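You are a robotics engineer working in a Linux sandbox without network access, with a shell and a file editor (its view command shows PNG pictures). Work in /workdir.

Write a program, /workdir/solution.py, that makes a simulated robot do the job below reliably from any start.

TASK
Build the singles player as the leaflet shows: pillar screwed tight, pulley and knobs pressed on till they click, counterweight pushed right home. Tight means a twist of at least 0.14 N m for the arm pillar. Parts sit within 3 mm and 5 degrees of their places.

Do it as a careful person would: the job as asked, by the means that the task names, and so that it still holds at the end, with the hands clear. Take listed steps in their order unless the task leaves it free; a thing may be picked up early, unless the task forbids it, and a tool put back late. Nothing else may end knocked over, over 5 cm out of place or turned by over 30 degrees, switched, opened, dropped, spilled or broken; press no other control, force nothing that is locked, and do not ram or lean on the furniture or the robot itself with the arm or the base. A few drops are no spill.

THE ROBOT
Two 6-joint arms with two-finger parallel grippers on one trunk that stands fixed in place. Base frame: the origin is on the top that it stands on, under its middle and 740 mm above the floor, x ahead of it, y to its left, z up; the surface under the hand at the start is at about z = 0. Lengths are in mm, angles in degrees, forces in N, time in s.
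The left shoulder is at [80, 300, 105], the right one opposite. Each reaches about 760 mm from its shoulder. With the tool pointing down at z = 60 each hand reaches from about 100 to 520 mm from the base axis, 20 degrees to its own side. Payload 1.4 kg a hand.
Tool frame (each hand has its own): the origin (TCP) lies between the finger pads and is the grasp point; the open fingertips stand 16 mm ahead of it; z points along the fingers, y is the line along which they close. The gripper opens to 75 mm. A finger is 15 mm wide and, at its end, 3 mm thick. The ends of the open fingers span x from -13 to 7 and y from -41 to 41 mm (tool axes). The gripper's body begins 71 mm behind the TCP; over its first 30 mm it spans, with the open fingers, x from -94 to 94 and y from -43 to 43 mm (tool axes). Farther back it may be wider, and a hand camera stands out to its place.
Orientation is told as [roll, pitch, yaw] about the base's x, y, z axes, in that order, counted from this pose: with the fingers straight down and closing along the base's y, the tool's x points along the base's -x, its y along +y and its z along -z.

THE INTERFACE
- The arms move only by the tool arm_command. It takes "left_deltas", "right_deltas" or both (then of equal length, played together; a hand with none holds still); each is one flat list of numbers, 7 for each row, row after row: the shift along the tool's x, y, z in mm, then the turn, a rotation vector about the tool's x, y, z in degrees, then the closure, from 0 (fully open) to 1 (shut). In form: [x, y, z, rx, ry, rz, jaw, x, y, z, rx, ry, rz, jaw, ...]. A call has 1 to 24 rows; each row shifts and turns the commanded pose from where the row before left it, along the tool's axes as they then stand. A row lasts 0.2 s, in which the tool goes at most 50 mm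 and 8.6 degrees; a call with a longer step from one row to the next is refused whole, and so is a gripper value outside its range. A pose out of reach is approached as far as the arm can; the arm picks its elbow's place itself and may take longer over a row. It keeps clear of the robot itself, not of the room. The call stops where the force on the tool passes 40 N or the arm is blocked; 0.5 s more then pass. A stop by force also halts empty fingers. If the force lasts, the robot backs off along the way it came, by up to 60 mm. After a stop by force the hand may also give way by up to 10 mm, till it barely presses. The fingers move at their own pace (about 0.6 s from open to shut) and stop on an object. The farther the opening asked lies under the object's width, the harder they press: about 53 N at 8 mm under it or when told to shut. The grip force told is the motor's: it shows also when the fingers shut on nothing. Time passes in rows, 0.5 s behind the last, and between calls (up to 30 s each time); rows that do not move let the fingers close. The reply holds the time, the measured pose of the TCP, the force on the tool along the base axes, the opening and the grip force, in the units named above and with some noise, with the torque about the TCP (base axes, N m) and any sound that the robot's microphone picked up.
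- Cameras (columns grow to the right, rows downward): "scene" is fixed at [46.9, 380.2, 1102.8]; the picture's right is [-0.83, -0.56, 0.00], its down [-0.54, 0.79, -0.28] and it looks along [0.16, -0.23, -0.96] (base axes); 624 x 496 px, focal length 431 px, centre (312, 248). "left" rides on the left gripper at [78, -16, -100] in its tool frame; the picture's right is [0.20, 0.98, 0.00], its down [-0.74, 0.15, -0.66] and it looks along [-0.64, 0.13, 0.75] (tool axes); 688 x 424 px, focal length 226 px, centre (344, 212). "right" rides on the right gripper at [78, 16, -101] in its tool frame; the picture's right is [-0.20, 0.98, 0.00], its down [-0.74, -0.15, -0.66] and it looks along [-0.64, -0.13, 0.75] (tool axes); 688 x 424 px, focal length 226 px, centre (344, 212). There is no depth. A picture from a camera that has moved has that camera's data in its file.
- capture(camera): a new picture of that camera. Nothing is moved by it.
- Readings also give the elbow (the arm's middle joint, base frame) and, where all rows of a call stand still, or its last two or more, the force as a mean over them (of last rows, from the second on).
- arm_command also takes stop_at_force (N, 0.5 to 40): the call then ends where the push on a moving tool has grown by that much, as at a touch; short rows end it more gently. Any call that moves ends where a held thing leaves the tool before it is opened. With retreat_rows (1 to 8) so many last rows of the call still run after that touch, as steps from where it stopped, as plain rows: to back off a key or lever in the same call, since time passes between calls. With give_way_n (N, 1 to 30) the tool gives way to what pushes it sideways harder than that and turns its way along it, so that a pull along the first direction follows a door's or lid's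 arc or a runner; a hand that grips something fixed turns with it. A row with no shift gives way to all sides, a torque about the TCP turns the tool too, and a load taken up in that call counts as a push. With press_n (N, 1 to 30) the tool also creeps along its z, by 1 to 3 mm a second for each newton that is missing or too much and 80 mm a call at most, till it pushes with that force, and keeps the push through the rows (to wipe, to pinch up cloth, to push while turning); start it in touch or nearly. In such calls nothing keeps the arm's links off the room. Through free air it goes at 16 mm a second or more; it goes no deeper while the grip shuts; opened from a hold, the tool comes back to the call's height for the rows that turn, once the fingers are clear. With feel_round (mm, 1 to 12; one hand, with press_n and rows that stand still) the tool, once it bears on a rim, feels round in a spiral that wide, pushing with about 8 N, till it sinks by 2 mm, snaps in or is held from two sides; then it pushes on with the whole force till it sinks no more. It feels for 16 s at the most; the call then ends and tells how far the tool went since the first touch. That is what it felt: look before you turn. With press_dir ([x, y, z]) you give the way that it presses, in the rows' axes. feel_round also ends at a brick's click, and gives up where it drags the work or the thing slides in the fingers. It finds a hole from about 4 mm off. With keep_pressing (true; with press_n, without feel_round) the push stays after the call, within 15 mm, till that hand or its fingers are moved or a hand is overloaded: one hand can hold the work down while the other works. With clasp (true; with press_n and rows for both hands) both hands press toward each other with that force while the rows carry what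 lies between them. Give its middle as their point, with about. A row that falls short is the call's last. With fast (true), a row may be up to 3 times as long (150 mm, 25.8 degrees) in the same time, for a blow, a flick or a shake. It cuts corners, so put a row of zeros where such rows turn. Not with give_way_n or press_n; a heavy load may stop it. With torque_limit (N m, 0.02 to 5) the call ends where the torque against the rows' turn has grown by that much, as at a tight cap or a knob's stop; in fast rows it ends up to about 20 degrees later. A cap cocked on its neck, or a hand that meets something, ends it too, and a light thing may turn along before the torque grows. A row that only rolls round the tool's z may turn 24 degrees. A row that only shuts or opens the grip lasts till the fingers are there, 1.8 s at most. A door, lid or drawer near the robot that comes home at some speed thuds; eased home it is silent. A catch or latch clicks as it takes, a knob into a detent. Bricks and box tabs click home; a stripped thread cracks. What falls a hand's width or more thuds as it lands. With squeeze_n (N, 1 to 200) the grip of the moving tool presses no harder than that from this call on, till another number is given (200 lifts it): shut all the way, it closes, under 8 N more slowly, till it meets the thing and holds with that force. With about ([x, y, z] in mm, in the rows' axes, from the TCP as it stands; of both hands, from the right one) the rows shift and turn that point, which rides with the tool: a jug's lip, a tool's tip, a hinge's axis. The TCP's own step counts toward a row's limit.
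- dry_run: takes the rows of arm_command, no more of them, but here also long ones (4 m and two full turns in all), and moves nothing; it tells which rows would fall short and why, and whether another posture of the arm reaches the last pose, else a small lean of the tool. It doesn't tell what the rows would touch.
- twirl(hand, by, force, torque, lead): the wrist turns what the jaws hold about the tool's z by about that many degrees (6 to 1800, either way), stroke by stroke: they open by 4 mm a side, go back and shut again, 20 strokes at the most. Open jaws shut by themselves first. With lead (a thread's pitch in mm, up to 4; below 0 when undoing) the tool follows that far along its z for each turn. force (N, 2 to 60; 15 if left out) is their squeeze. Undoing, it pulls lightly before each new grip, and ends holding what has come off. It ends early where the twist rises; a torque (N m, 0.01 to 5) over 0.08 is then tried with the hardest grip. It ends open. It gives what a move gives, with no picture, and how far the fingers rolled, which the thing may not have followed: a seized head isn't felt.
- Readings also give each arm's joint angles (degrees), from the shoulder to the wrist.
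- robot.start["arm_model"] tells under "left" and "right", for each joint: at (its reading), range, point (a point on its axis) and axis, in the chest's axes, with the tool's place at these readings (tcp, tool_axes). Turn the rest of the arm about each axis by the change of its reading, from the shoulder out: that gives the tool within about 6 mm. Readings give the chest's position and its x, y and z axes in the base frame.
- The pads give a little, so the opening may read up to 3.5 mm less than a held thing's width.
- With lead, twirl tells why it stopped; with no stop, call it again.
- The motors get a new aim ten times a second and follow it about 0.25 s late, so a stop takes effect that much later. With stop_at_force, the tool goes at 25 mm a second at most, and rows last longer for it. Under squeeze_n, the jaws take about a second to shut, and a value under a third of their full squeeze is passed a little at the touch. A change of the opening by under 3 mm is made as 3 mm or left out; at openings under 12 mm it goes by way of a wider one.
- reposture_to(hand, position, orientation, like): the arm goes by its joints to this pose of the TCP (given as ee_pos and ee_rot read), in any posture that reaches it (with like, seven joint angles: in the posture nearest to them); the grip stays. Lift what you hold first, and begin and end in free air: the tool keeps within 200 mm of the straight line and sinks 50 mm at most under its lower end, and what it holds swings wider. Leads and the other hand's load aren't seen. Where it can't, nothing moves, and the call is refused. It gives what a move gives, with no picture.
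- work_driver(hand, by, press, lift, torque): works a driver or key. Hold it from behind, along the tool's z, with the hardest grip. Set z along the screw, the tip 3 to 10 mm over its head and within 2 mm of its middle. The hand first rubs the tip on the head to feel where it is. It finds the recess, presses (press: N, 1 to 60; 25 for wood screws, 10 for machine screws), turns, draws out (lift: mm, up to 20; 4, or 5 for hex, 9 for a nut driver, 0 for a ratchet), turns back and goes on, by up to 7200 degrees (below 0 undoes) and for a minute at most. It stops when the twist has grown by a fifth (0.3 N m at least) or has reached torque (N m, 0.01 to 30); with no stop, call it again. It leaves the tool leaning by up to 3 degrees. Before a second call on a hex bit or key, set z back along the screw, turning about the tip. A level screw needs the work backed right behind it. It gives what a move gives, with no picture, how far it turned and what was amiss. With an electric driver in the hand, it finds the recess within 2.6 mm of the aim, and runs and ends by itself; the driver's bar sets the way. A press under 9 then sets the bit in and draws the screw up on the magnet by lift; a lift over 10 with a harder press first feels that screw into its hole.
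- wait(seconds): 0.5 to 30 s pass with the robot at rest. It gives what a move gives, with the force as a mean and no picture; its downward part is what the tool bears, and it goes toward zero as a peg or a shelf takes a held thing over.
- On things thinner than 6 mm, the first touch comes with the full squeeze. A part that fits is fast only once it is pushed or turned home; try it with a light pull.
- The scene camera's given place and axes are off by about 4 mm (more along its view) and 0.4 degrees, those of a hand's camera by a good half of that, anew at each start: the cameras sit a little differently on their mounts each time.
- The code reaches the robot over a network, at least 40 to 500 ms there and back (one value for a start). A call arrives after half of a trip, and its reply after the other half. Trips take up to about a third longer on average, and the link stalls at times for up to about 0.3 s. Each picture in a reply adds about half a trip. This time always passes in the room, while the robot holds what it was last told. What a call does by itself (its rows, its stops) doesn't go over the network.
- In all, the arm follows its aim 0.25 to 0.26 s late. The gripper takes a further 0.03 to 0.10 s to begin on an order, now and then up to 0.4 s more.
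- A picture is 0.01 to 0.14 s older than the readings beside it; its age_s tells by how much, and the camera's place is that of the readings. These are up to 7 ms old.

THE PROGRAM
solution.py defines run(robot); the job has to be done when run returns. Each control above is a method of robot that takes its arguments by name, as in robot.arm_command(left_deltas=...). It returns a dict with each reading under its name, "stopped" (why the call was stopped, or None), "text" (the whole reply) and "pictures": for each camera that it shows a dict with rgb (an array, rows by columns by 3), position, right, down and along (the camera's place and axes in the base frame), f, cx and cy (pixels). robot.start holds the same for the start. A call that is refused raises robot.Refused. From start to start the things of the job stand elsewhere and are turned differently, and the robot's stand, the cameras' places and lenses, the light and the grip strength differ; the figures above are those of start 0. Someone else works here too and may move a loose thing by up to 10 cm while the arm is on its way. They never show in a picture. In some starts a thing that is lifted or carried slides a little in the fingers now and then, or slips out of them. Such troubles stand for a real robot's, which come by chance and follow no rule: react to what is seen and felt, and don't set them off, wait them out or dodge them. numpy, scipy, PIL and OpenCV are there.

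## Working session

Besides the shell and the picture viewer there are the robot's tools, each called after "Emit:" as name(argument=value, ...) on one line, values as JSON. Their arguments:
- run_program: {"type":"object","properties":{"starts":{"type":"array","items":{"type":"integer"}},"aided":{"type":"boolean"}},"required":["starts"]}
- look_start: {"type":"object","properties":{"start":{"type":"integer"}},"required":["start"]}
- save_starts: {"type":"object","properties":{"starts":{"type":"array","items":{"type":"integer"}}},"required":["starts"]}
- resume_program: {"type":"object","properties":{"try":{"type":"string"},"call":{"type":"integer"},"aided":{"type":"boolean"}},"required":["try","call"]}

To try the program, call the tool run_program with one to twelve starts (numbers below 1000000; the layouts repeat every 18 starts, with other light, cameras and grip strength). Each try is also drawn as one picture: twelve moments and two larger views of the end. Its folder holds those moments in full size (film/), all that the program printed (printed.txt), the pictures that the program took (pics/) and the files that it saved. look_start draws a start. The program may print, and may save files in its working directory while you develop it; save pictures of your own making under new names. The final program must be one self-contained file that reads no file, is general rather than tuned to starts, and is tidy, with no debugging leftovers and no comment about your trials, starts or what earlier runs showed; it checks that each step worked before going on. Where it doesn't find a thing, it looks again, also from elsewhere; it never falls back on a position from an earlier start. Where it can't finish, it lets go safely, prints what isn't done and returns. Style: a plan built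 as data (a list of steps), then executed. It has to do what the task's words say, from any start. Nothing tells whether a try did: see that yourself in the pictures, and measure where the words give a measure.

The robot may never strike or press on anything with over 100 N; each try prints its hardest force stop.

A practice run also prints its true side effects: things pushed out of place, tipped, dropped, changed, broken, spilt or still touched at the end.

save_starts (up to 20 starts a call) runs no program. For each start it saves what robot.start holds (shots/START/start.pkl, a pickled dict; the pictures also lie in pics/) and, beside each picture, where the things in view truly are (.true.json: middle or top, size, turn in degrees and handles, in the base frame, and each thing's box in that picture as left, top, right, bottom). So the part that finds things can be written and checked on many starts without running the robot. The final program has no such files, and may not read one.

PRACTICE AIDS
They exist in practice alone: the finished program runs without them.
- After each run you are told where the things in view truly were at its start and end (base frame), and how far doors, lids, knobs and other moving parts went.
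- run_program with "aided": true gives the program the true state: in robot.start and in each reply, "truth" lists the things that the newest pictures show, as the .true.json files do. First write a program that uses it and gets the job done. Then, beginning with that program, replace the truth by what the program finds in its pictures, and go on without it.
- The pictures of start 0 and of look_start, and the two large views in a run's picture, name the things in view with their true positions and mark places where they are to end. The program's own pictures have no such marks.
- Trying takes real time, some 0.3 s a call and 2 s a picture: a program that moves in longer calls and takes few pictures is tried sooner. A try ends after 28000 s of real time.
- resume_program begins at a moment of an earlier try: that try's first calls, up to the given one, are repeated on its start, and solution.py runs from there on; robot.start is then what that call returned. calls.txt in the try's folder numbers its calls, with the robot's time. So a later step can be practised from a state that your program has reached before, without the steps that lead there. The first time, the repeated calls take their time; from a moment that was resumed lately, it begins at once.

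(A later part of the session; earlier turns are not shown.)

```bash
cd /workdir && sed -n '475,572p' runs/023_start67/log.txt | cut -c1-170 | grep -v -E "creep|held" | head -70
```

```text
[1283 t2312]   seat sup [0.72] [-1.5  3.4 -2.6  0.   0.6  0.4]
[1288 t2319]   seat sup [0.75] [ 1.2 -0.8 -1.8 -0.1  0.4  0.1]
   [1293] arm_command press_n=8 feel_round=9 : the left tool went since the first touch: [7.0, -0.7, -0.5]
    [1296] push 4 short 40.9 miss [-13.3  -6.1 -38.3   0.7  -0.6  -0.2] f [2.5, -2.1, 19.4]
[1296 t2346] enter 40.9 of 9
[1299 t2349]   seat sup [0.71] [-0.9  0.4 -3.9  0.   0.9  0.1]
[1304 t2356]   seat sup [0.73] [ 0.1 -0.9 -2.2 -0.2  0.7  0. ]
   [1311] arm_command press_n=8 feel_round=9 : the left tool went since the first touch: [5.8, 0.3, -0.2]
    [1314] push 4 short 41.1 miss [-15.2  -3.1 -38.2   0.8  -0.5   0.2] f [1.5, -1.4, 19.5]
[1314 t2385] enter 41.1 of 9
[1317 t2389]   seat sup [0.72] [-2.5  0.7 -7.7  0.3  1.4  0. ]
[1322 t2396]   seat sup [0.73] [-0.7 -1.7 -3.1  0.   0.8 -0.2]
   [1327] arm_command press_n=8 feel_round=9 : the left tool went since the first touch: [8.0, -0.1, 0.5]
    [1330] push 4 short 39.9 miss [-14.1  -2.1 -37.4   0.9   0.    0.2] f [2.4, 0.5, 23.8]
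[1330 t2423] enter 39.9 of 9
[1333 t2426]   seat sup [0.7] [-2.8 -0.6 -5.7  0.3  1.2 -0.2]
[1338 t2433]   seat sup [0.71] [-2.6 -0.5 -5.2 -0.1  1.2 -0.1]
   [1343] arm_command press_n=8 feel_round=9 : the left tool went since the first touch: [-5.7, 0.3, 0.0]
    [1346] push 4 short 41.2 miss [-13.8   0.9 -39.    0.5  -0.5  -0.1] f [1.8, -2.3, 24.7]
[1346 t2460] enter 41.2 of 9
[1348 t2464] TROUBLE volume knob the volume knob does not go on
    [1360] push 3 short -3.4 miss [ 3.5 -0.2  3.2  0.  -0.4  0. ] f [-2.3, 5.3, 16.8]
[1364 t2488] study knob merit [0.64 0.82] change [2.2 1.2 0.  0.  0.  0. ] at [321. -88.  17.] 0  TRUE [318.0, -89.0, 17.0] yaw -90.0 tilt 0
[1364 t2488] plan volume knob left final cost [0.1 0. ] q [56. 48. 57. 65. 87.  2.] [ 7. 27. 83. 65. 95. 68.]
[1366 t2492] study knob merit [0.67 0.82] change [ 0.  -0.2  0.   0.   0.   0. ] at [321. -88.  17.] 0  TRUE [318.0, -89.0, 17.0] yaw -90.0 tilt 0
[1374 t2503] grasp left lean 7 width -2.1 miss [ 0.1  0.5  0.6  0.4  0.4 -0.1]
[1379 t2513]   seat sup [0.74] [ 1.1 -1.8 -0.7 -0.4  0.4 -0.1]
[1384 t2520]   seat sup [0.73] [-0.3 -3.1 -1.3 -0.3  0.5 -0.3]
   [1389] arm_command press_n=8 feel_round=9 : the left tool went since the first touch: [5.3, -1.0, -0.3]
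    [1392] push 4 short 40.8 miss [-11.1  -8.6 -39.5   1.    0.1  -0.1] f [1.9, 0.4, 17.2]
[1392 t2547] enter 40.8 of 9
[1395 t2550]   seat sup [0.72] [-0.5 -3.  -2.3 -0.2  0.5 -0.3]
[1400 t2557]   seat sup [0.73] [-0.8 -3.5 -1.8 -0.2  0.5 -0.4]
   [1405] arm_command press_n=8 feel_round=9 : the left tool went since the first touch: [5.6, -0.9, 0.1]
    [1408] push 4 short 40.5 miss [ -9.9  -8.9 -39.4   1.   -0.1  -0.1] f [3.1, 0.0, 20.1]
[1408 t2584] enter 40.5 of 9
[1411 t2588]   seat sup [0.73] [ 0.5  0.7 -2.9 -0.2  0.6  0.2]
[1416 t2594]   seat sup [0.73] [ 0.6  1.7 -2.4 -0.1  0.5  0.2]
   [1425] arm_command press_n=8 feel_round=9 : the left tool went since the first touch: [6.5, -0.3, -0.6]
    [1428] push 4 short 41.2 miss [ -6.3  -6.6 -40.4   1.1   0.1  -0.3] f [2.9, -0.1, 21.9]
[1428 t2625] enter 41.2 of 9
[1431 t2629]   seat sup [0.74] [-1.6  1.5 -4.6  0.   1.   0.1]
[1436 t2635]   seat sup [0.73] [-0.9  0.2 -2.8 -0.1  0.6 -0.1]
   [1445] arm_command press_n=8 feel_round=9 : the left tool went since the first touch: [5.5, -0.6, -0.1]
    [1448] push 4 short 40.4 miss [ -2.9   2.2 -40.2   1.1   1.2  -0.5] f [3.2, 3.6, 22.9]
[1448 t2667] enter 40.4 of 9
[1451 t2671]   seat sup [0.7] [-2.5  1.4 -9.4  0.4  1.4  0.1]
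[1456 t2677]   seat sup [0.72] [ 2.   0.2 -4.2  0.2  0.1  0.1]
   [1461] arm_command press_n=8 feel_round=9 : the left tool went since the first touch: [6.1, -1.0, 0.5]
    [1464] push 4 short 39.4 miss [ 17.9  15.2 -38.3  -0.7   2.9  -1.4] f [3.2, 6.1, 23.8]
[1464 t2705] enter 39.4 of 9
[1467 t2708]   seat sup [0.72] [ -1.    0.  -10.2   0.5   1.1   0.1]
[1472 t2715]   seat sup [0.73] [ 2.   0.4 -4.1  0.2  0.   0.1]
   [1482] arm_command press_n=8 feel_round=9 : left hand out of reach, approached as far as the arm can: row 3 (row 3: joint 4 at its end (1 is at the shoulder); short by
[1484 t2746] TROUBLE volume knob the left arm cannot reach there
```

```bash
cd /workdir && sed -n '174,206p' runs/023_start64/log.txt | cut -c1-200; echo; sed -n '204,240p' runs/023_start65/log.txt | cut -c1-200; echo; sed -n '14,24p;34,42p;54,62p' runs/023_start63/log.txt | cut -c1-200; echo; sed -n '116,124p' runs/023_start61/log.txt | cut -c1-200
```

```text
== checkpoint 704: built 6
[738 t1803] plan arm rest right final cost [0.1 0.3] q [ 18.  19. 100.  38.  97.  21.] [ 73.  49.  43.  66.  77. -29.]
[740 t1819] study rest merit [0.79 0.69] change [-2.8 -1.4  0.   0.   0.   1. ] at [ 451. -187.   28.] 0  TRUE [450.0, -185.0, 32.0] yaw -90.0 tilt 0
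[744 t1826] grasp right lean 22 width -0.1 miss [ 1.   0.  -0.3  0.3 -0.2  0. ]
[746 t1827]   held sup 0.74 119 slid [-0.4 -0.6 -0.2  0.   0.   0. ] 
[749 t1835]   held sup 0.7 115 slid [-0.9 -0.8  0.5  0.1  0.   0. ]  TRUE rel[-2.2  0.7 27. ] yaw 16.0 tilt 1
[749 t1835]   seat sup [0.7] [ 2.1 -1.7 -0.9  0.3  0.1 -0.2]
    [750] creep 16.2 True short 14.7 lateral [ 0.8  1.  -0.3] rot [-0.4  0.6  0.4]
[751 t1838]   held sup 0.72 81 slid [-9.3 -1.   4.  -1.6 24.3  0.2]  TRUE rel[ 1.5  2.8 15. ] yaw 16.0 tilt 0
[751 t1838]   seat sup [0.67] [ 1.9 -1.5  0.   0.1  0.3 -0.3]
    [760] creep 9.2 False short 14.7 lateral [-0.6  0.   0.6] rot [-6.2 10.2  0.2]
   [762] arm_command press_n=8 feel_round=9 : the right tool went since the first touch: [2.3, 2.8, -4.1] | stopped in row 3 (right hand): it sank and bears again, or is held from two sides; the comma
    [765] push 4 short 5.7 miss [-5.5  2.  -1.6 -0.6 -0.5  0.6] f [0.5, -0.4, 5.8]
[765 t1865] enter 5.7 of 11.7
    [768] push 12 short 3.5 miss [-3.2  3.5  0.7 -0.5 -0.5  0.2] f [1.0, -2.6, 12.3]
[772 t1875]   seat sup [0.68] [ 0.4 -0.1  0.1  0.1  0.  -0.6]
[772 t1875] check rest merit [0.28 0.22] GONE fast False  TRUE rel[ -1.6  24.5 -10. ] yaw 19.0 tilt 109 plinth [306.0, 195.0] -164.0
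[772 t1875] TROUBLE arm rest the arm rest is not in its place
[785 t1910] find arm rest 4 0.71 [-16. 372.   8.] 90  TRUE rel[ -1.6  24.5 -10. ] yaw 19.0 tilt 109
[823 t1910] TROUBLE arm rest no hand can get at the arm rest
[833 t1954] find arm rest 3 0.54 [221. 281.  14.] 90  TRUE rel[ -1.6  24.5 -10. ] yaw 19.0 tilt 109
[868 t2056] find arm rest 14 0.66 [210. 176.  52.] 90  TRUE rel[ -1.6  24.5 -10. ] yaw 19.0 tilt 109
[902 t2056] TROUBLE arm rest no hand can get at the arm rest
[915 t2109] find arm rest 4 0.69 [210. 180.  52.] 90  TRUE rel[ -1.6  24.5 -10. ] yaw 19.0 tilt 109
[1164 t2109] TROUBLE arm rest there is no way to bring the arm rest to its seat
[1177 t2249] find arm rest 4 0.62 [314. -18.  43.] 27  TRUE rel[ -1.6  24.5 -10. ] yaw 19.0 tilt 109
[1211 t2249] TROUBLE arm rest no hand can get at the arm rest
[1221 t2289] find arm rest 4 0.49 [209. 164.  54.] 90  TRUE rel[ -1.6  24.5 -10. ] yaw 19.0 tilt 109
[1260 t2405] find arm rest 14 0.61 [210. 179.  52.] 90  TRUE rel[ -1.6  24.5 -10. ] yaw 19.0 tilt 109
[1509 t2405] TROUBLE arm rest there is no way to bring the arm rest to its seat
[1525 t2557] find arm rest 5 0.67 [103. 399.   6.] 90  TRUE rel[ -1.6  24.5 -10. ] yaw 19.0 tilt 109
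[1559 t2557] TROUBLE arm rest no hand can get at the arm rest
FAILED arm rest 

[763 t1284] check rest merit [0.77 0.7 ] [ 0.2 -0.3 -0.2  0.2 -0.3  0.3] fast False  TRUE rel[0.4 0.7 0. ] yaw -11.0 tilt 0 plinth [345.0, -262.0] 169.0
== checkpoint 763: built 8
[770 t1284] plan tone arm right final cost [0.1 0.3] q [-20.  21. 102.  44.  74. -44.] [  8. -20. 127.  74. 112.  82.]
[772 t1292] study arm merit [0.85 0.79] change [ 0.9 -0.5  0.   0.   0.  -0.4] at [ 424. -415.   19.] 0  TRUE [361.0, -423.0, 19.0] yaw -90.0 tilt 0
[776 t1299] grasp right lean 22 width -1.3 miss [-0.6  0.3 -0.1 -0.1  0.1  0. ]
   [777] arm_command : stopped in row 5 (right hand): the held thing left the tool; the commanded pose is now the measured one | STOPPED stopped in row 5 (right hand): the held thing left the tool; th
[777 t1301] TROUBLE tone arm the tone arm did not come up
[789 t1331] find tone arm 4 0.84 [ 425. -415.   19.] 0  TRUE [363.0, -428.0, 19.0] yaw -86.0 tilt 0
[796 t1331] plan tone arm right final cost [0.1 0.3] q [-21.  22. 101.  45.  73. -48.] [  8. -20. 127.  74. 112.  82.]
[798 t1341] study arm merit [0.85 0.79] change [ 0.  -0.9  0.   0.   0.  -0.3] at [ 425. -415.   19.] 0  TRUE [363.0, -428.0, 19.0] yaw -86.0 tilt 0
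[802 t1348] grasp right lean 22 width -1.3 miss [ 0.9 -0.1  0.3  0.   0.2  0. ]
[804 t1350]   held sup 0.75 269 slid [-0.5 -0.6 -0.1  0.  -0.1 -0.3] 
[808 t1358] DROPPED tone arm 11 of 27 [ 336. -337.  147.]
[808 t1358] TROUBLE tone arm dropped on purpose
[822 t1402] find tone arm 5 0.74 [ 351. -412.   19.] 180  TRUE [289.0, -401.0, 17.0] yaw 78.0 tilt 178
[947 t1402] TROUBLE tone arm there is no way to bring the tone arm to its seat
[960 t1502] find tone arm 5 0.77 [ 350. -412.   23.] 176  TRUE [289.0, -401.0, 17.0] yaw 78.0 tilt 178
[1085 t1502] TROUBLE tone arm there is no way to bring the tone arm to its seat
[1096 t1596] find tone arm 4 0.75 [ 350. -412.   19.] 0  TRUE [289.0, -401.0, 17.0] yaw 78.0 tilt 178
[1103 t1596] plan tone arm right final cost [0.  0.1] q [-19.  17. 108.  52.  86. -33.] [ -6. -17. 125.  73.  97.  69.]
[1105 t1608] study arm merit [0.77 0.67] change [ 1.2 -1.1 -0.2 -0.1  0.   0.1] at [ 349. -413.   19.] 0  TRUE [289.0, -401.0, 17.0] yaw 78.0 tilt 178
[1108 t1615] grasp right lean 8 width -1.7 miss [-0.1  0.1  1.1  0.1  0.2 -0.5]
   [1109] arm_command : stopped in row 4 (right hand): the held thing left the tool; the commanded pose is now the measured one | STOPPED stopped in row 4 (right hand): the held thing left the tool; t
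[1109 t1617] TROUBLE tone arm the tone arm did not come up
[1119 t1645] find tone arm 3 0.72 [ 349. -414.   19.] 180  TRUE [286.0, -417.0, 17.0] yaw 93.0 tilt 178
[1244 t1645] TROUBLE tone arm there is no way to bring the tone arm to its seat
[1252 t1730] find tone arm 3 0.77 [ 349. -414.   19.] 0  TRUE [286.0, -417.0, 17.0] yaw 93.0 tilt 178
[1259 t1730] plan tone arm right final cost [0.  0.1] q [-19.  16. 109.  54.  85. -47.] [ -6. -17. 125.  73.  97.  69.]
[1261 t1740] study arm merit [0.78 0.69] change [-0.1 -0.7  0.   0.   0.   1.1] at [ 348. -414.   19.] 0  TRUE [286.0, -417.0, 17.0] yaw 93.0 tilt 178
[1264 t1745] grasp right lean 8 width -1.7 miss [0.4 1.2 0.5 0.  0.1 0.1]
[1266 t1747]   held sup 0.47 273 slid [-1.9  0.4 -1.3  0.   0.   0. ] 
[1269 t1755]   held sup 0.45 270 slid [-1.9  0.  -1.2  0.   0.   0. ]  TRUE rel[-4.7  2.5 36. ] yaw -6.0 tilt 179
[1269 t1755]   seat sup [0.77] [ 0.2 -0.2  0.4  0.  -0.3  0.6]
    [1271] creep 28.5 True short 28.4 lateral [0.1 0.6 0. ] rot [0.8 0.3 0. ]
[1272 t1759]   held sup 0.47 271 slid [-2.2 -0.1 -0.9  0.  -0.1  0.1]  TRUE rel[-3.5  1.7 27. ] yaw -5.0 tilt 179
[1272 t1759]   seat sup [0.77] [-0.1 -0.4  0.4 -0.1 -0.3  0.5]
    [1277] creep 21.5 True short 20.5 lateral [0.  0.1 0. ] rot [0.8 0.3 0. ]

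== checkpoint 82: built 0
[92 t236] plan brass bearing left final cost [0. 0.] q [ 20. -19. 142.  48.  94.  13.] [37. 19. 94. 57. 92.  0.]
[98 t281] study bearing merit [0.83 0.77] change [0.  0.5 0.  0.  0.  0. ] at [217. 247.  13.] 0  TRUE [217.0, 247.0, 13.0] yaw -176.0 tilt 0
[101 t285] grasp left lean 8 width -2.0 miss [ 1.   0.4 -0.1  0.   0.3 -0.1]
   [102] arm_command : stopped in row 5 (left hand): the held thing left the tool; the commanded pose is now the measured one | STOPPED stopped in row 5 (left hand): the held thing left the tool; the 
[102 t288] TROUBLE brass bearing the brass bearing did not come up
[115 t319] find brass bearing 4 0.84 [218. 247.  13.] 0  TRUE [218.0, 247.0, 13.0] yaw 177.0 tilt 0
[126 t319] plan brass bearing left final cost [0. 0.] q [ 20. -19. 142.  48.  94.  13.] [37. 19. 94. 57. 92.  0.]
[131 t334] study bearing merit [0.84 0.78] change [1.  0.8 0.  0.  0.  0. ] at [219. 248.  13.] 0  TRUE [218.0, 247.0, 13.0] yaw 177.0 tilt 0
[134 t338] grasp left lean 8 width -2.0 miss [-0.2  0.4  0.4 -0.2  0.1  0.2]
[136 t340]   held sup 0.75 215 slid [ 0.4  0.4 -0.2  0.   0.   0. ] 
    [167] push 30 short -2.1 miss [ 4.2  0.   6.8  0.1  0.6 -0.1] f [-0.3, -0.2, 28.8]
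[171 t399]   seat sup [0.75] [-1.3  1.  -0.8 -0.1  0.1  0.3]
[171 t399] check bearing merit [0.73 0.72] [-0.1 -0.3  0.8  1.7  0.   0. ] fast False  TRUE rel[ 0.1 -0.1  0. ] yaw 149.0 tilt 0 plinth [340.0, 60.0] -90.0
== checkpoint 171: built 1
[174 t399] plan platter hub left final cost [0. 0.] q [ -5. -12. 137.  46.  91. -12.] [37. 19. 92. 59. 92.  0.]
[177 t405] study hub merit [0. 0.] change [0. 0. 0. 0. 0. 0.] at [255. 327.  13.] 0  TRUE [272.0, 252.0, 18.0] yaw -88.0 tilt 0
[177 t405] TROUBLE platter hub the platter hub is not where it was
[189 t432] find platter hub 4 0.64 [272. 251.  13.] 0  TRUE [272.0, 252.0, 18.0] yaw -88.0 tilt 0
[189 t432] plan platter hub left final cost [0. 0.] q [ 16.  -7. 133.  45.  92.  -7.] [37. 19. 92. 59. 92.  0.]
[221 t480]   seat sup [0.75] [-0.9  0.8 -1.  -0.1  0.2  0.3]
[221 t480] check hub merit [0.68 0.61] [-0.3 -0.2  0.3 -0.1  0.   0. ] fast False  TRUE rel[ 0.1 -0.1  0. ] yaw -103.0 tilt 0 plinth [340.0, 60.0] -90.0
== checkpoint 221: built 2
[231 t480] plan motor pulley left final cost [0. 0.] q [-38. -18. 143.  46.  90. -31.] [ 27.  23.  88.  59.  91. -10.]
[234 t489] study pulley merit [0.85 0.81] change [-0.7  0.6  0.   0.   0.   0. ] at [188. 415.   8.] 0  TRUE [188.0, 414.0, 8.0] yaw -9.0 tilt 0
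[236 t492] TROUBLE motor pulley the fingers have come down on something
[248 t495] plan motor pulley left final cost [0. 0.] q [-36. -19. 144.  49.  87. -58.] [ 27.  23.  88.  59.  91. -10.]
[251 t500] study pulley merit [0.84 0.79] change [ 0.9 -0.5  0.   0.   0.   0. ] at [189. 414.   8.] 0  TRUE [188.0, 414.0, 8.0] yaw -9.0 tilt 0
[256 t507] grasp left lean 7 width -1.2 miss [ 0.9  0.  -0.3  0.7  0.5 -0.2]

[394 t755] check platter merit [0.8  0.75] [-0.1 -0.7 -0.2  0.2 -0.1 -0.1] fast False  TRUE rel[ 0.1 -1.1  0. ] yaw 90.0 tilt 0 plinth [340.0, -40.0] -90.0
== checkpoint 394: built 5
[395 t755] plan singles adapter left final cost [0.2 0. ] q [  81.   43.   67.   68.   90. -100.] [48. 26. 78. 59. 91.  3.]
[397 t762] study adapter merit [0.74 0.87] change [-1.4 -0.8  0.  -0.5  1.2  0. ] at [ 184. -144.   11.] 13  TRUE [185.0, -142.0, 11.0] yaw 154.0 tilt 14
[399 t767] TROUBLE singles adapter the fingers have come down on something
[402 t770] plan singles adapter left final cost [0.1 0.1] q [ 78.  42.  69.  61. 111.  74.] [48. 35. 64. 71. 91.  3.]
[405 t780] study adapter merit [0.9  0.87] change [ 3.3  2.1 -0.6  0.6 -0.5  0. ] at [ 187. -142.   11.] 14  TRUE [185.0, -142.0, 11.0] yaw 154.0 tilt 14
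[409 t787] grasp left lean 21 width -1.4 miss [ 0.   0.2  0.5  0.1 -0.2  0. ]
[411 t789]   held sup 0.85 245 slid [ 0.8  0.7 -0.9  0.   0.   0. ] 
```

```bash
cd /workdir && sed -n '160,185p;226,245p' runs/023_start62/log.txt | cut -c1-200; echo; sed -n '114,130p' runs/023_start59/log.txt | cut -c1-200;  sed -n '206,221p' runs/023_start59/log.txt | cut -c1-200; echo; sed -n '38,66p' runs/023_start66/log.txt | cut -c1-200
```

```text
[530 t889] plan volume knob right final cost [0. 0.] q [-60.  31.  86.  57.  89.  -1.] [18. 23. 89. 62. 88. -7.]
[533 t896] study knob merit [0.84 0.85] change [-0.3 -0.9  0.   0.   0.   0. ] at [ 252. -635.   17.] 0  TRUE [248.0, -634.0, 17.0] yaw -179.0 tilt 0
[538 t902] grasp right lean 8 width -2.3 miss [ 0.6  0.9  0.9  0.1  0.5 -0.3]
[540 t904]   held sup 0.81 148 slid [-0.2 -0.4 -0.9  0.   0.   0. ] 
[544 t910] DROPPED volume knob 10 of 15 [ 402. -206.   86.]
[544 t910] TROUBLE volume knob dropped on purpose
[547 t913]   seat sup [0.75] [ 1.5  0.6 -0.4 -0.4 -0.1  0. ]
[547 t913] check knob merit [0.11 0.18] GONE fast False  TRUE [436.0, -295.0, 17.0] yaw -70.0 tilt 180 plinth [308.0, -224.0] 84.0
[547 t913] TROUBLE volume knob the volume knob is not in its place
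[557 t939] find volume knob 3 0.83 [ 439. -293.   17.] 0  TRUE [436.0, -295.0, 17.0] yaw -70.0 tilt 180
[557 t939] plan volume knob right final cost [0. 0.] q [ 0. 30. 88. 56. 89. -1.] [18. 23. 89. 62. 88. -7.]
[560 t950] study knob merit [0.72 0.75] change [ 0.6 -1.2  0.   0.   0.   0. ] at [ 440. -294.   17.] 0  TRUE [436.0, -295.0, 17.0] yaw -70.0 tilt 180
[564 t954] grasp right lean 8 width -2.3 miss [-0.5 -0.6  1.   0.6 -0.2 -0.1]
[566 t956]   held sup 0.64 152 slid [ 0.4 -0.3 -0.3  0.   0.   0. ] 
[568 t958]   held sup 0.68 152 slid [ 0.4 -0.3 -0.4  0.   0.   0. ]  TRUE rel[-1.   0.2 21. ] yaw -46.0 tilt 180
[568 t958]   seat sup [0.71] [ 1.   1.   0.7 -0.2 -0.3  0. ]
    [572] creep 13.5 False short 20.8 lateral [-1.  -0.8  0.1] rot [ 0.1 -1.3  0. ]
[573 t962]   held sup 0.68 152 slid [ 0.4 -0.3 -0.4  0.   0.1  0. ]  TRUE rel[ 0.   0.3 21. ] yaw -46.0 tilt 179
[573 t962]   seat sup [0.7] [-0.6  0.5  0.5 -0.2 -0.3 -0.3]
    [577] creep 6.5 False short 20.7 lateral [0.2 1.2 0. ] rot [ 0.4 -1.   0. ]
   [579] arm_command press_n=8 feel_round=9 : the right tool went since the first touch: [0.9, -0.3, 0.0]
    [582] push 4 short 9.5 miss [-3.6  2.1 -8.4 -0.2 -0.2 -0.2] f [4.0, 1.7, 13.2]
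[582 t988] enter 9.5 of 9
[585 t990]   held sup 0.64 151 slid [ 0.3 -0.3 -0.4  0.   0.1  0. ]  TRUE rel[ 0.   0.3 15. ] yaw -46.0 tilt 179
[585 t990]   seat sup [0.7] [ 0.7  0.8  0.8 -0.4 -0.3 -0.1]
    [595] creep 13.5 True short 13.4 lateral [-0.8 -0.2  0.1] rot [-0.5  0.3  0.1]
    [698] push 4 short 9.6 miss [-4.1  2.7 -8.5 -0.1 -0.3 -0.1] f [2.0, 0.4, 10.0]
[698 t1168] enter 9.6 of 9
[700 t1170] TROUBLE volume knob the volume knob does not go on
[703 t1174]   held sup 0.63 151 slid [ 0.3 -0.3 -0.8 -0.1  0.3  0. ] 
    [707] push 3 short 0.2 miss [ 1.9 -1.3  0.   0.   0.1  0. ] f [2.3, 0.3, 7.3]
[711 t1183] study knob merit [0.72 0.82] change [ -0.9   0.6  18.  160.5  81.4   0. ] at [ 437. -295.   17.] 180  TRUE [433.0, -297.0, 17.0] yaw -71.0 tilt 180
[959 t1183] TROUBLE volume knob there is no way to bring the volume knob to its seat
[970 t1239] find volume knob 4 0.79 [ 436. -293.   17.] 0  TRUE [433.0, -297.0, 17.0] yaw -71.0 tilt 180
[970 t1239] plan volume knob right final cost [0. 0.] q [ 0. 29. 89. 56. 89. -1.] [16. 23. 89. 63. 91. 21.]
[972 t1243] study knob merit [0.73 0.85] change [  0.4  -0.7  18.  104.6 146.5   0. ] at [ 436. -294.   17.] 180  TRUE [433.0, -297.0, 17.0] yaw -71.0 tilt 180
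[1220 t1243] TROUBLE volume knob there is no way to bring the volume knob to its seat
[1232 t1302] find volume knob 4 0.76 [ 435. -293.   17.] 0  TRUE [433.0, -297.0, 17.0] yaw -71.0 tilt 180
[1232 t1302] plan volume knob right final cost [0. 0.] q [ 0. 29. 89. 56. 89. -1.] [16. 23. 89. 63. 91. 21.]
[1234 t1308] study knob merit [0.75 0.9 ] change [  1.3  -3.2  18.   39.8 175.5   0. ] at [ 437. -296.   17.] 180  TRUE [433.0, -297.0, 17.0] yaw -71.0 tilt 180
[1482 t1308] TROUBLE volume knob there is no way to bring the volume knob to its seat
[1494 t1371] find volume knob 4 0.89 [ 436. -294.   17.] 0  TRUE [433.0, -297.0, 17.0] yaw -71.0 tilt 180
[1494 t1371] plan volume knob right final cost [0. 0.] q [ 0. 29. 89. 56. 89. -1.] [16. 23. 89. 63. 91. 21.]
[1497 t1379] study knob merit [0.75 0.86] change [   0.3   -0.8   18.  -108.1 -143.9    0. ] at [ 437. -295.   17.] 180  TRUE [433.0, -297.0, 17.0] yaw -71.0 tilt 180
[1745 t1379] TROUBLE volume knob there is no way to bring the volume knob to its seat
FAILED volume knob there is no way to bring the volume knob to its seat

[378 t781] grasp right lean 7 width -1.3 miss [-0.4  0.8 -0.4 -0.2 -0.5  0. ]
[380 t783]   held sup 0.73 243 slid [ 0.1 -0.5  0.2  0.   0.1  0. ] 
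[385 t790] DROPPED singles adapter 5 of 15 [ 309. -142.  127.]
[385 t790] TROUBLE singles adapter dropped on purpose
[398 t826] find singles adapter 4 0.66 [ 275. -222.   15.] 180  TRUE [275.0, -218.0, 26.0] yaw -28.0 tilt 49
[647 t826] TROUBLE singles adapter there is no way to bring the singles adapter to its seat
[659 t981] find singles adapter 4 0.68 [ 274. -221.   15.] 180  TRUE [275.0, -218.0, 26.0] yaw -28.0 tilt 49
[908 t981] TROUBLE singles adapter there is no way to bring the singles adapter to its seat
[918 t1125] find singles adapter 4 0.71 [ 275. -221.   15.] 180  TRUE [275.0, -218.0, 26.0] yaw -28.0 tilt 49
[1167 t1125] TROUBLE singles adapter there is no way to bring the singles adapter to its seat
[1176 t1264] find singles adapter 4 0.66 [ 277. -221.   15.] 0  TRUE [275.0, -218.0, 26.0] yaw -28.0 tilt 49
[1176 t1264] plan singles adapter right final cost [0. 0.] q [ 17.  -6. 131.  53.  71. -82.] [48. 20. 85. 58. 84. -2.]
[1178 t1271] study adapter merit [0.58 0.43] change [0. 0. 0. 0. 0. 0.] at [ 277. -221.   15.] 0  TRUE [275.0, -218.0, 26.0] yaw -28.0 tilt 49
[1178 t1271] TROUBLE singles adapter the singles adapter is not where it was
[1187 t1297] find singles adapter 3 0.66 [ 274. -222.   15.] 180  TRUE [275.0, -218.0, 26.0] yaw -28.0 tilt 49
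[1436 t1297] TROUBLE singles adapter there is no way to bring the singles adapter to its seat
FAILED singles adapter there is no way to bring the singles adapter to its seat
[1647 t1868]   held sup 0.75 283 slid [-4.1 -1.1  3.3 -2.3  0.7 -7.5] 
   [1649] arm_command : heard: thud
[1651 t1875] DROPPED tone arm 5 of 9 [ 393. -136.  135.]
[1651 t1875] TROUBLE tone arm dropped on purpose
[1654 t1879]   seat sup [0.71] [ 0.1 -1.1  0.1 -0.2 -0.3 -0.2]
[1654 t1879] check arm merit [0.15 0.19] GONE fast False  TRUE [344.0, -208.0, 25.0] yaw 126.0 tilt 136 plinth [314.0, -37.0] -78.0
[1654 t1879] TROUBLE tone arm the tone arm is not in its place
[1664 t1906] find tone arm 4 0.68 [ 392. -176.   35.] 44  TRUE [344.0, -208.0, 25.0] yaw 126.0 tilt 136
[1664 t1906] TROUBLE tone arm no hand can get at the tone arm
[1677 t1964] find tone arm 4 0.61 [ 396. -176.   20.] 90  TRUE [344.0, -208.0, 25.0] yaw 126.0 tilt 136
[1677 t1964] TROUBLE tone arm no hand can get at the tone arm
[1687 t2008] find tone arm 4 0.64 [ 393. -178.   20.] 90  TRUE [344.0, -208.0, 25.0] yaw 126.0 tilt 136
[1687 t2008] TROUBLE tone arm no hand can get at the tone arm
[1695 t2051] find tone arm 3 0.63 [ 393. -178.   20.] 90  TRUE [344.0, -208.0, 25.0] yaw 126.0 tilt 136
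[1695 t2051] TROUBLE tone arm no hand can get at the tone arm
FAILED tone arm no hand can get at the tone arm

[157 t338] grasp left lean 7 width -1.1 miss [-0.1  0.1  0.8  0.2  0.3  0.2]
[159 t340]   held sup 0.63 444 slid [ 0.   0.4 -0.5  0.   0.   0. ] 
[163 t347] DROPPED platter hub 13 of 15 [343. 199. 123.]
[163 t347] TROUBLE platter hub dropped on purpose
[166 t350]   seat sup [0.72] [-0.8 -0.2 -0.9 -0.4  0.   0.2]
[166 t350] check hub merit [0.15 0.17] GONE fast False  TRUE rel[-24.9  -2.1   7. ] yaw 31.0 tilt 60 plinth [340.0, 160.0] -90.0
[166 t350] TROUBLE platter hub the platter hub is not in its place
[178 t388] find platter hub 4 0.41 [345. 217.  70.] 135  TRUE rel[-24.9  -2.1   7. ] yaw 31.0 tilt 60
[213 t476] find platter hub 14 0.47 [345. 219.  72.] 137  TRUE rel[-24.9  -2.1   7. ] yaw 31.0 tilt 60
[248 t577] find spoked platter 14 0.75 [424. 463.  13.] 0  TRUE [423.0, 462.0, 13.0] yaw 87.0 tilt 0
[248 t577] find tone arm 14 0.77 [495.  47.  19.] 0  TRUE [491.0, 103.0, 19.0] yaw 179.0 tilt 0
[248 t577] find platter hub 14 0.42 [ 355. -113.   16.] 0  TRUE rel[-24.9  -2.1   7. ] yaw 31.0 tilt 60
[248 t577] find singles adapter 14 0.77 [120. 207.   7.] 0  TRUE [121.0, 206.0, 7.0] yaw -19.0 tilt 0
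[248 t577] find idler wheel 14 0.92 [134. -58.   9.] 0  TRUE [136.0, -60.0, 9.0] yaw 37.0 tilt 0
[248 t577] find volume knob 14 0.83 [ 330. -238.   17.] 0  TRUE [329.0, -240.0, 17.0] yaw 126.0 tilt 0
[248 t577] find speed knob 14 0.92 [ 392. -221.   17.] 0  TRUE [392.0, -223.0, 17.0] yaw 83.0 tilt 0
[248 t577] find motor pulley 14 0.72 [268. 530.  16.] 0  TRUE [267.0, 529.0, 16.0] yaw -126.0 tilt 0
[248 t577] find arm rest 14 0.86 [ 450. -183.   28.] 0  TRUE [450.0, -185.0, 32.0] yaw -90.0 tilt 0
[248 t577] find counterweight 14 0.83 [ 354. -113.   23.] 90  TRUE [355.0, -115.0, 23.0] yaw -90.0 tilt 90
[248 t577] find arm pillar 14 0.73 [430. -77.  21.] 90  TRUE [429.0, -66.0, 21.0] yaw -131.0 tilt 90
[248 t577] TROUBLE platter hub the platter hub is nowhere to be seen
[261 t634] find platter hub 5 0.5 [344. 218.  69.] 140  TRUE rel[-24.9  -2.1   7. ] yaw 31.0 tilt 60
[299 t746] find platter hub 14 0.62 [342. 219.  72.] 60  TRUE rel[-24.9  -2.1   7. ] yaw 31.0 tilt 60
[299 t746] plan platter hub left final cost [0.7 0.4] q [ -2.   3. 116.  60.  46. -88.] [ 37.   9. 110.  63. 106. -83.]
[304 t770] study hub merit [0.67 0.53] change [ 1.   0.3 -2.1  0.2 -0.5  0. ] at [343. 218.  70.] 60  TRUE rel[-24.9  -2.1   7. ] yaw 31.0 tilt 60
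[308 t776] grasp left lean 45 width -2.6 miss [-0.3  0.1  0.6  0.   0.  -0.1]
[310 t778]   held sup 0.42 450 slid [-0.1  0.3 -0.1  0.   0.   0. ] 
[312 t784]   held sup 0.47 450 slid [0.  0.4 0.  0.  0.  0. ]  TRUE rel[ 3.1 -2.1 48. ] yaw 16.0 tilt 1
[312 t784]   seat sup [0.74] [-0.7  0.3 -0.1  0.3  0.4  0. ]
```

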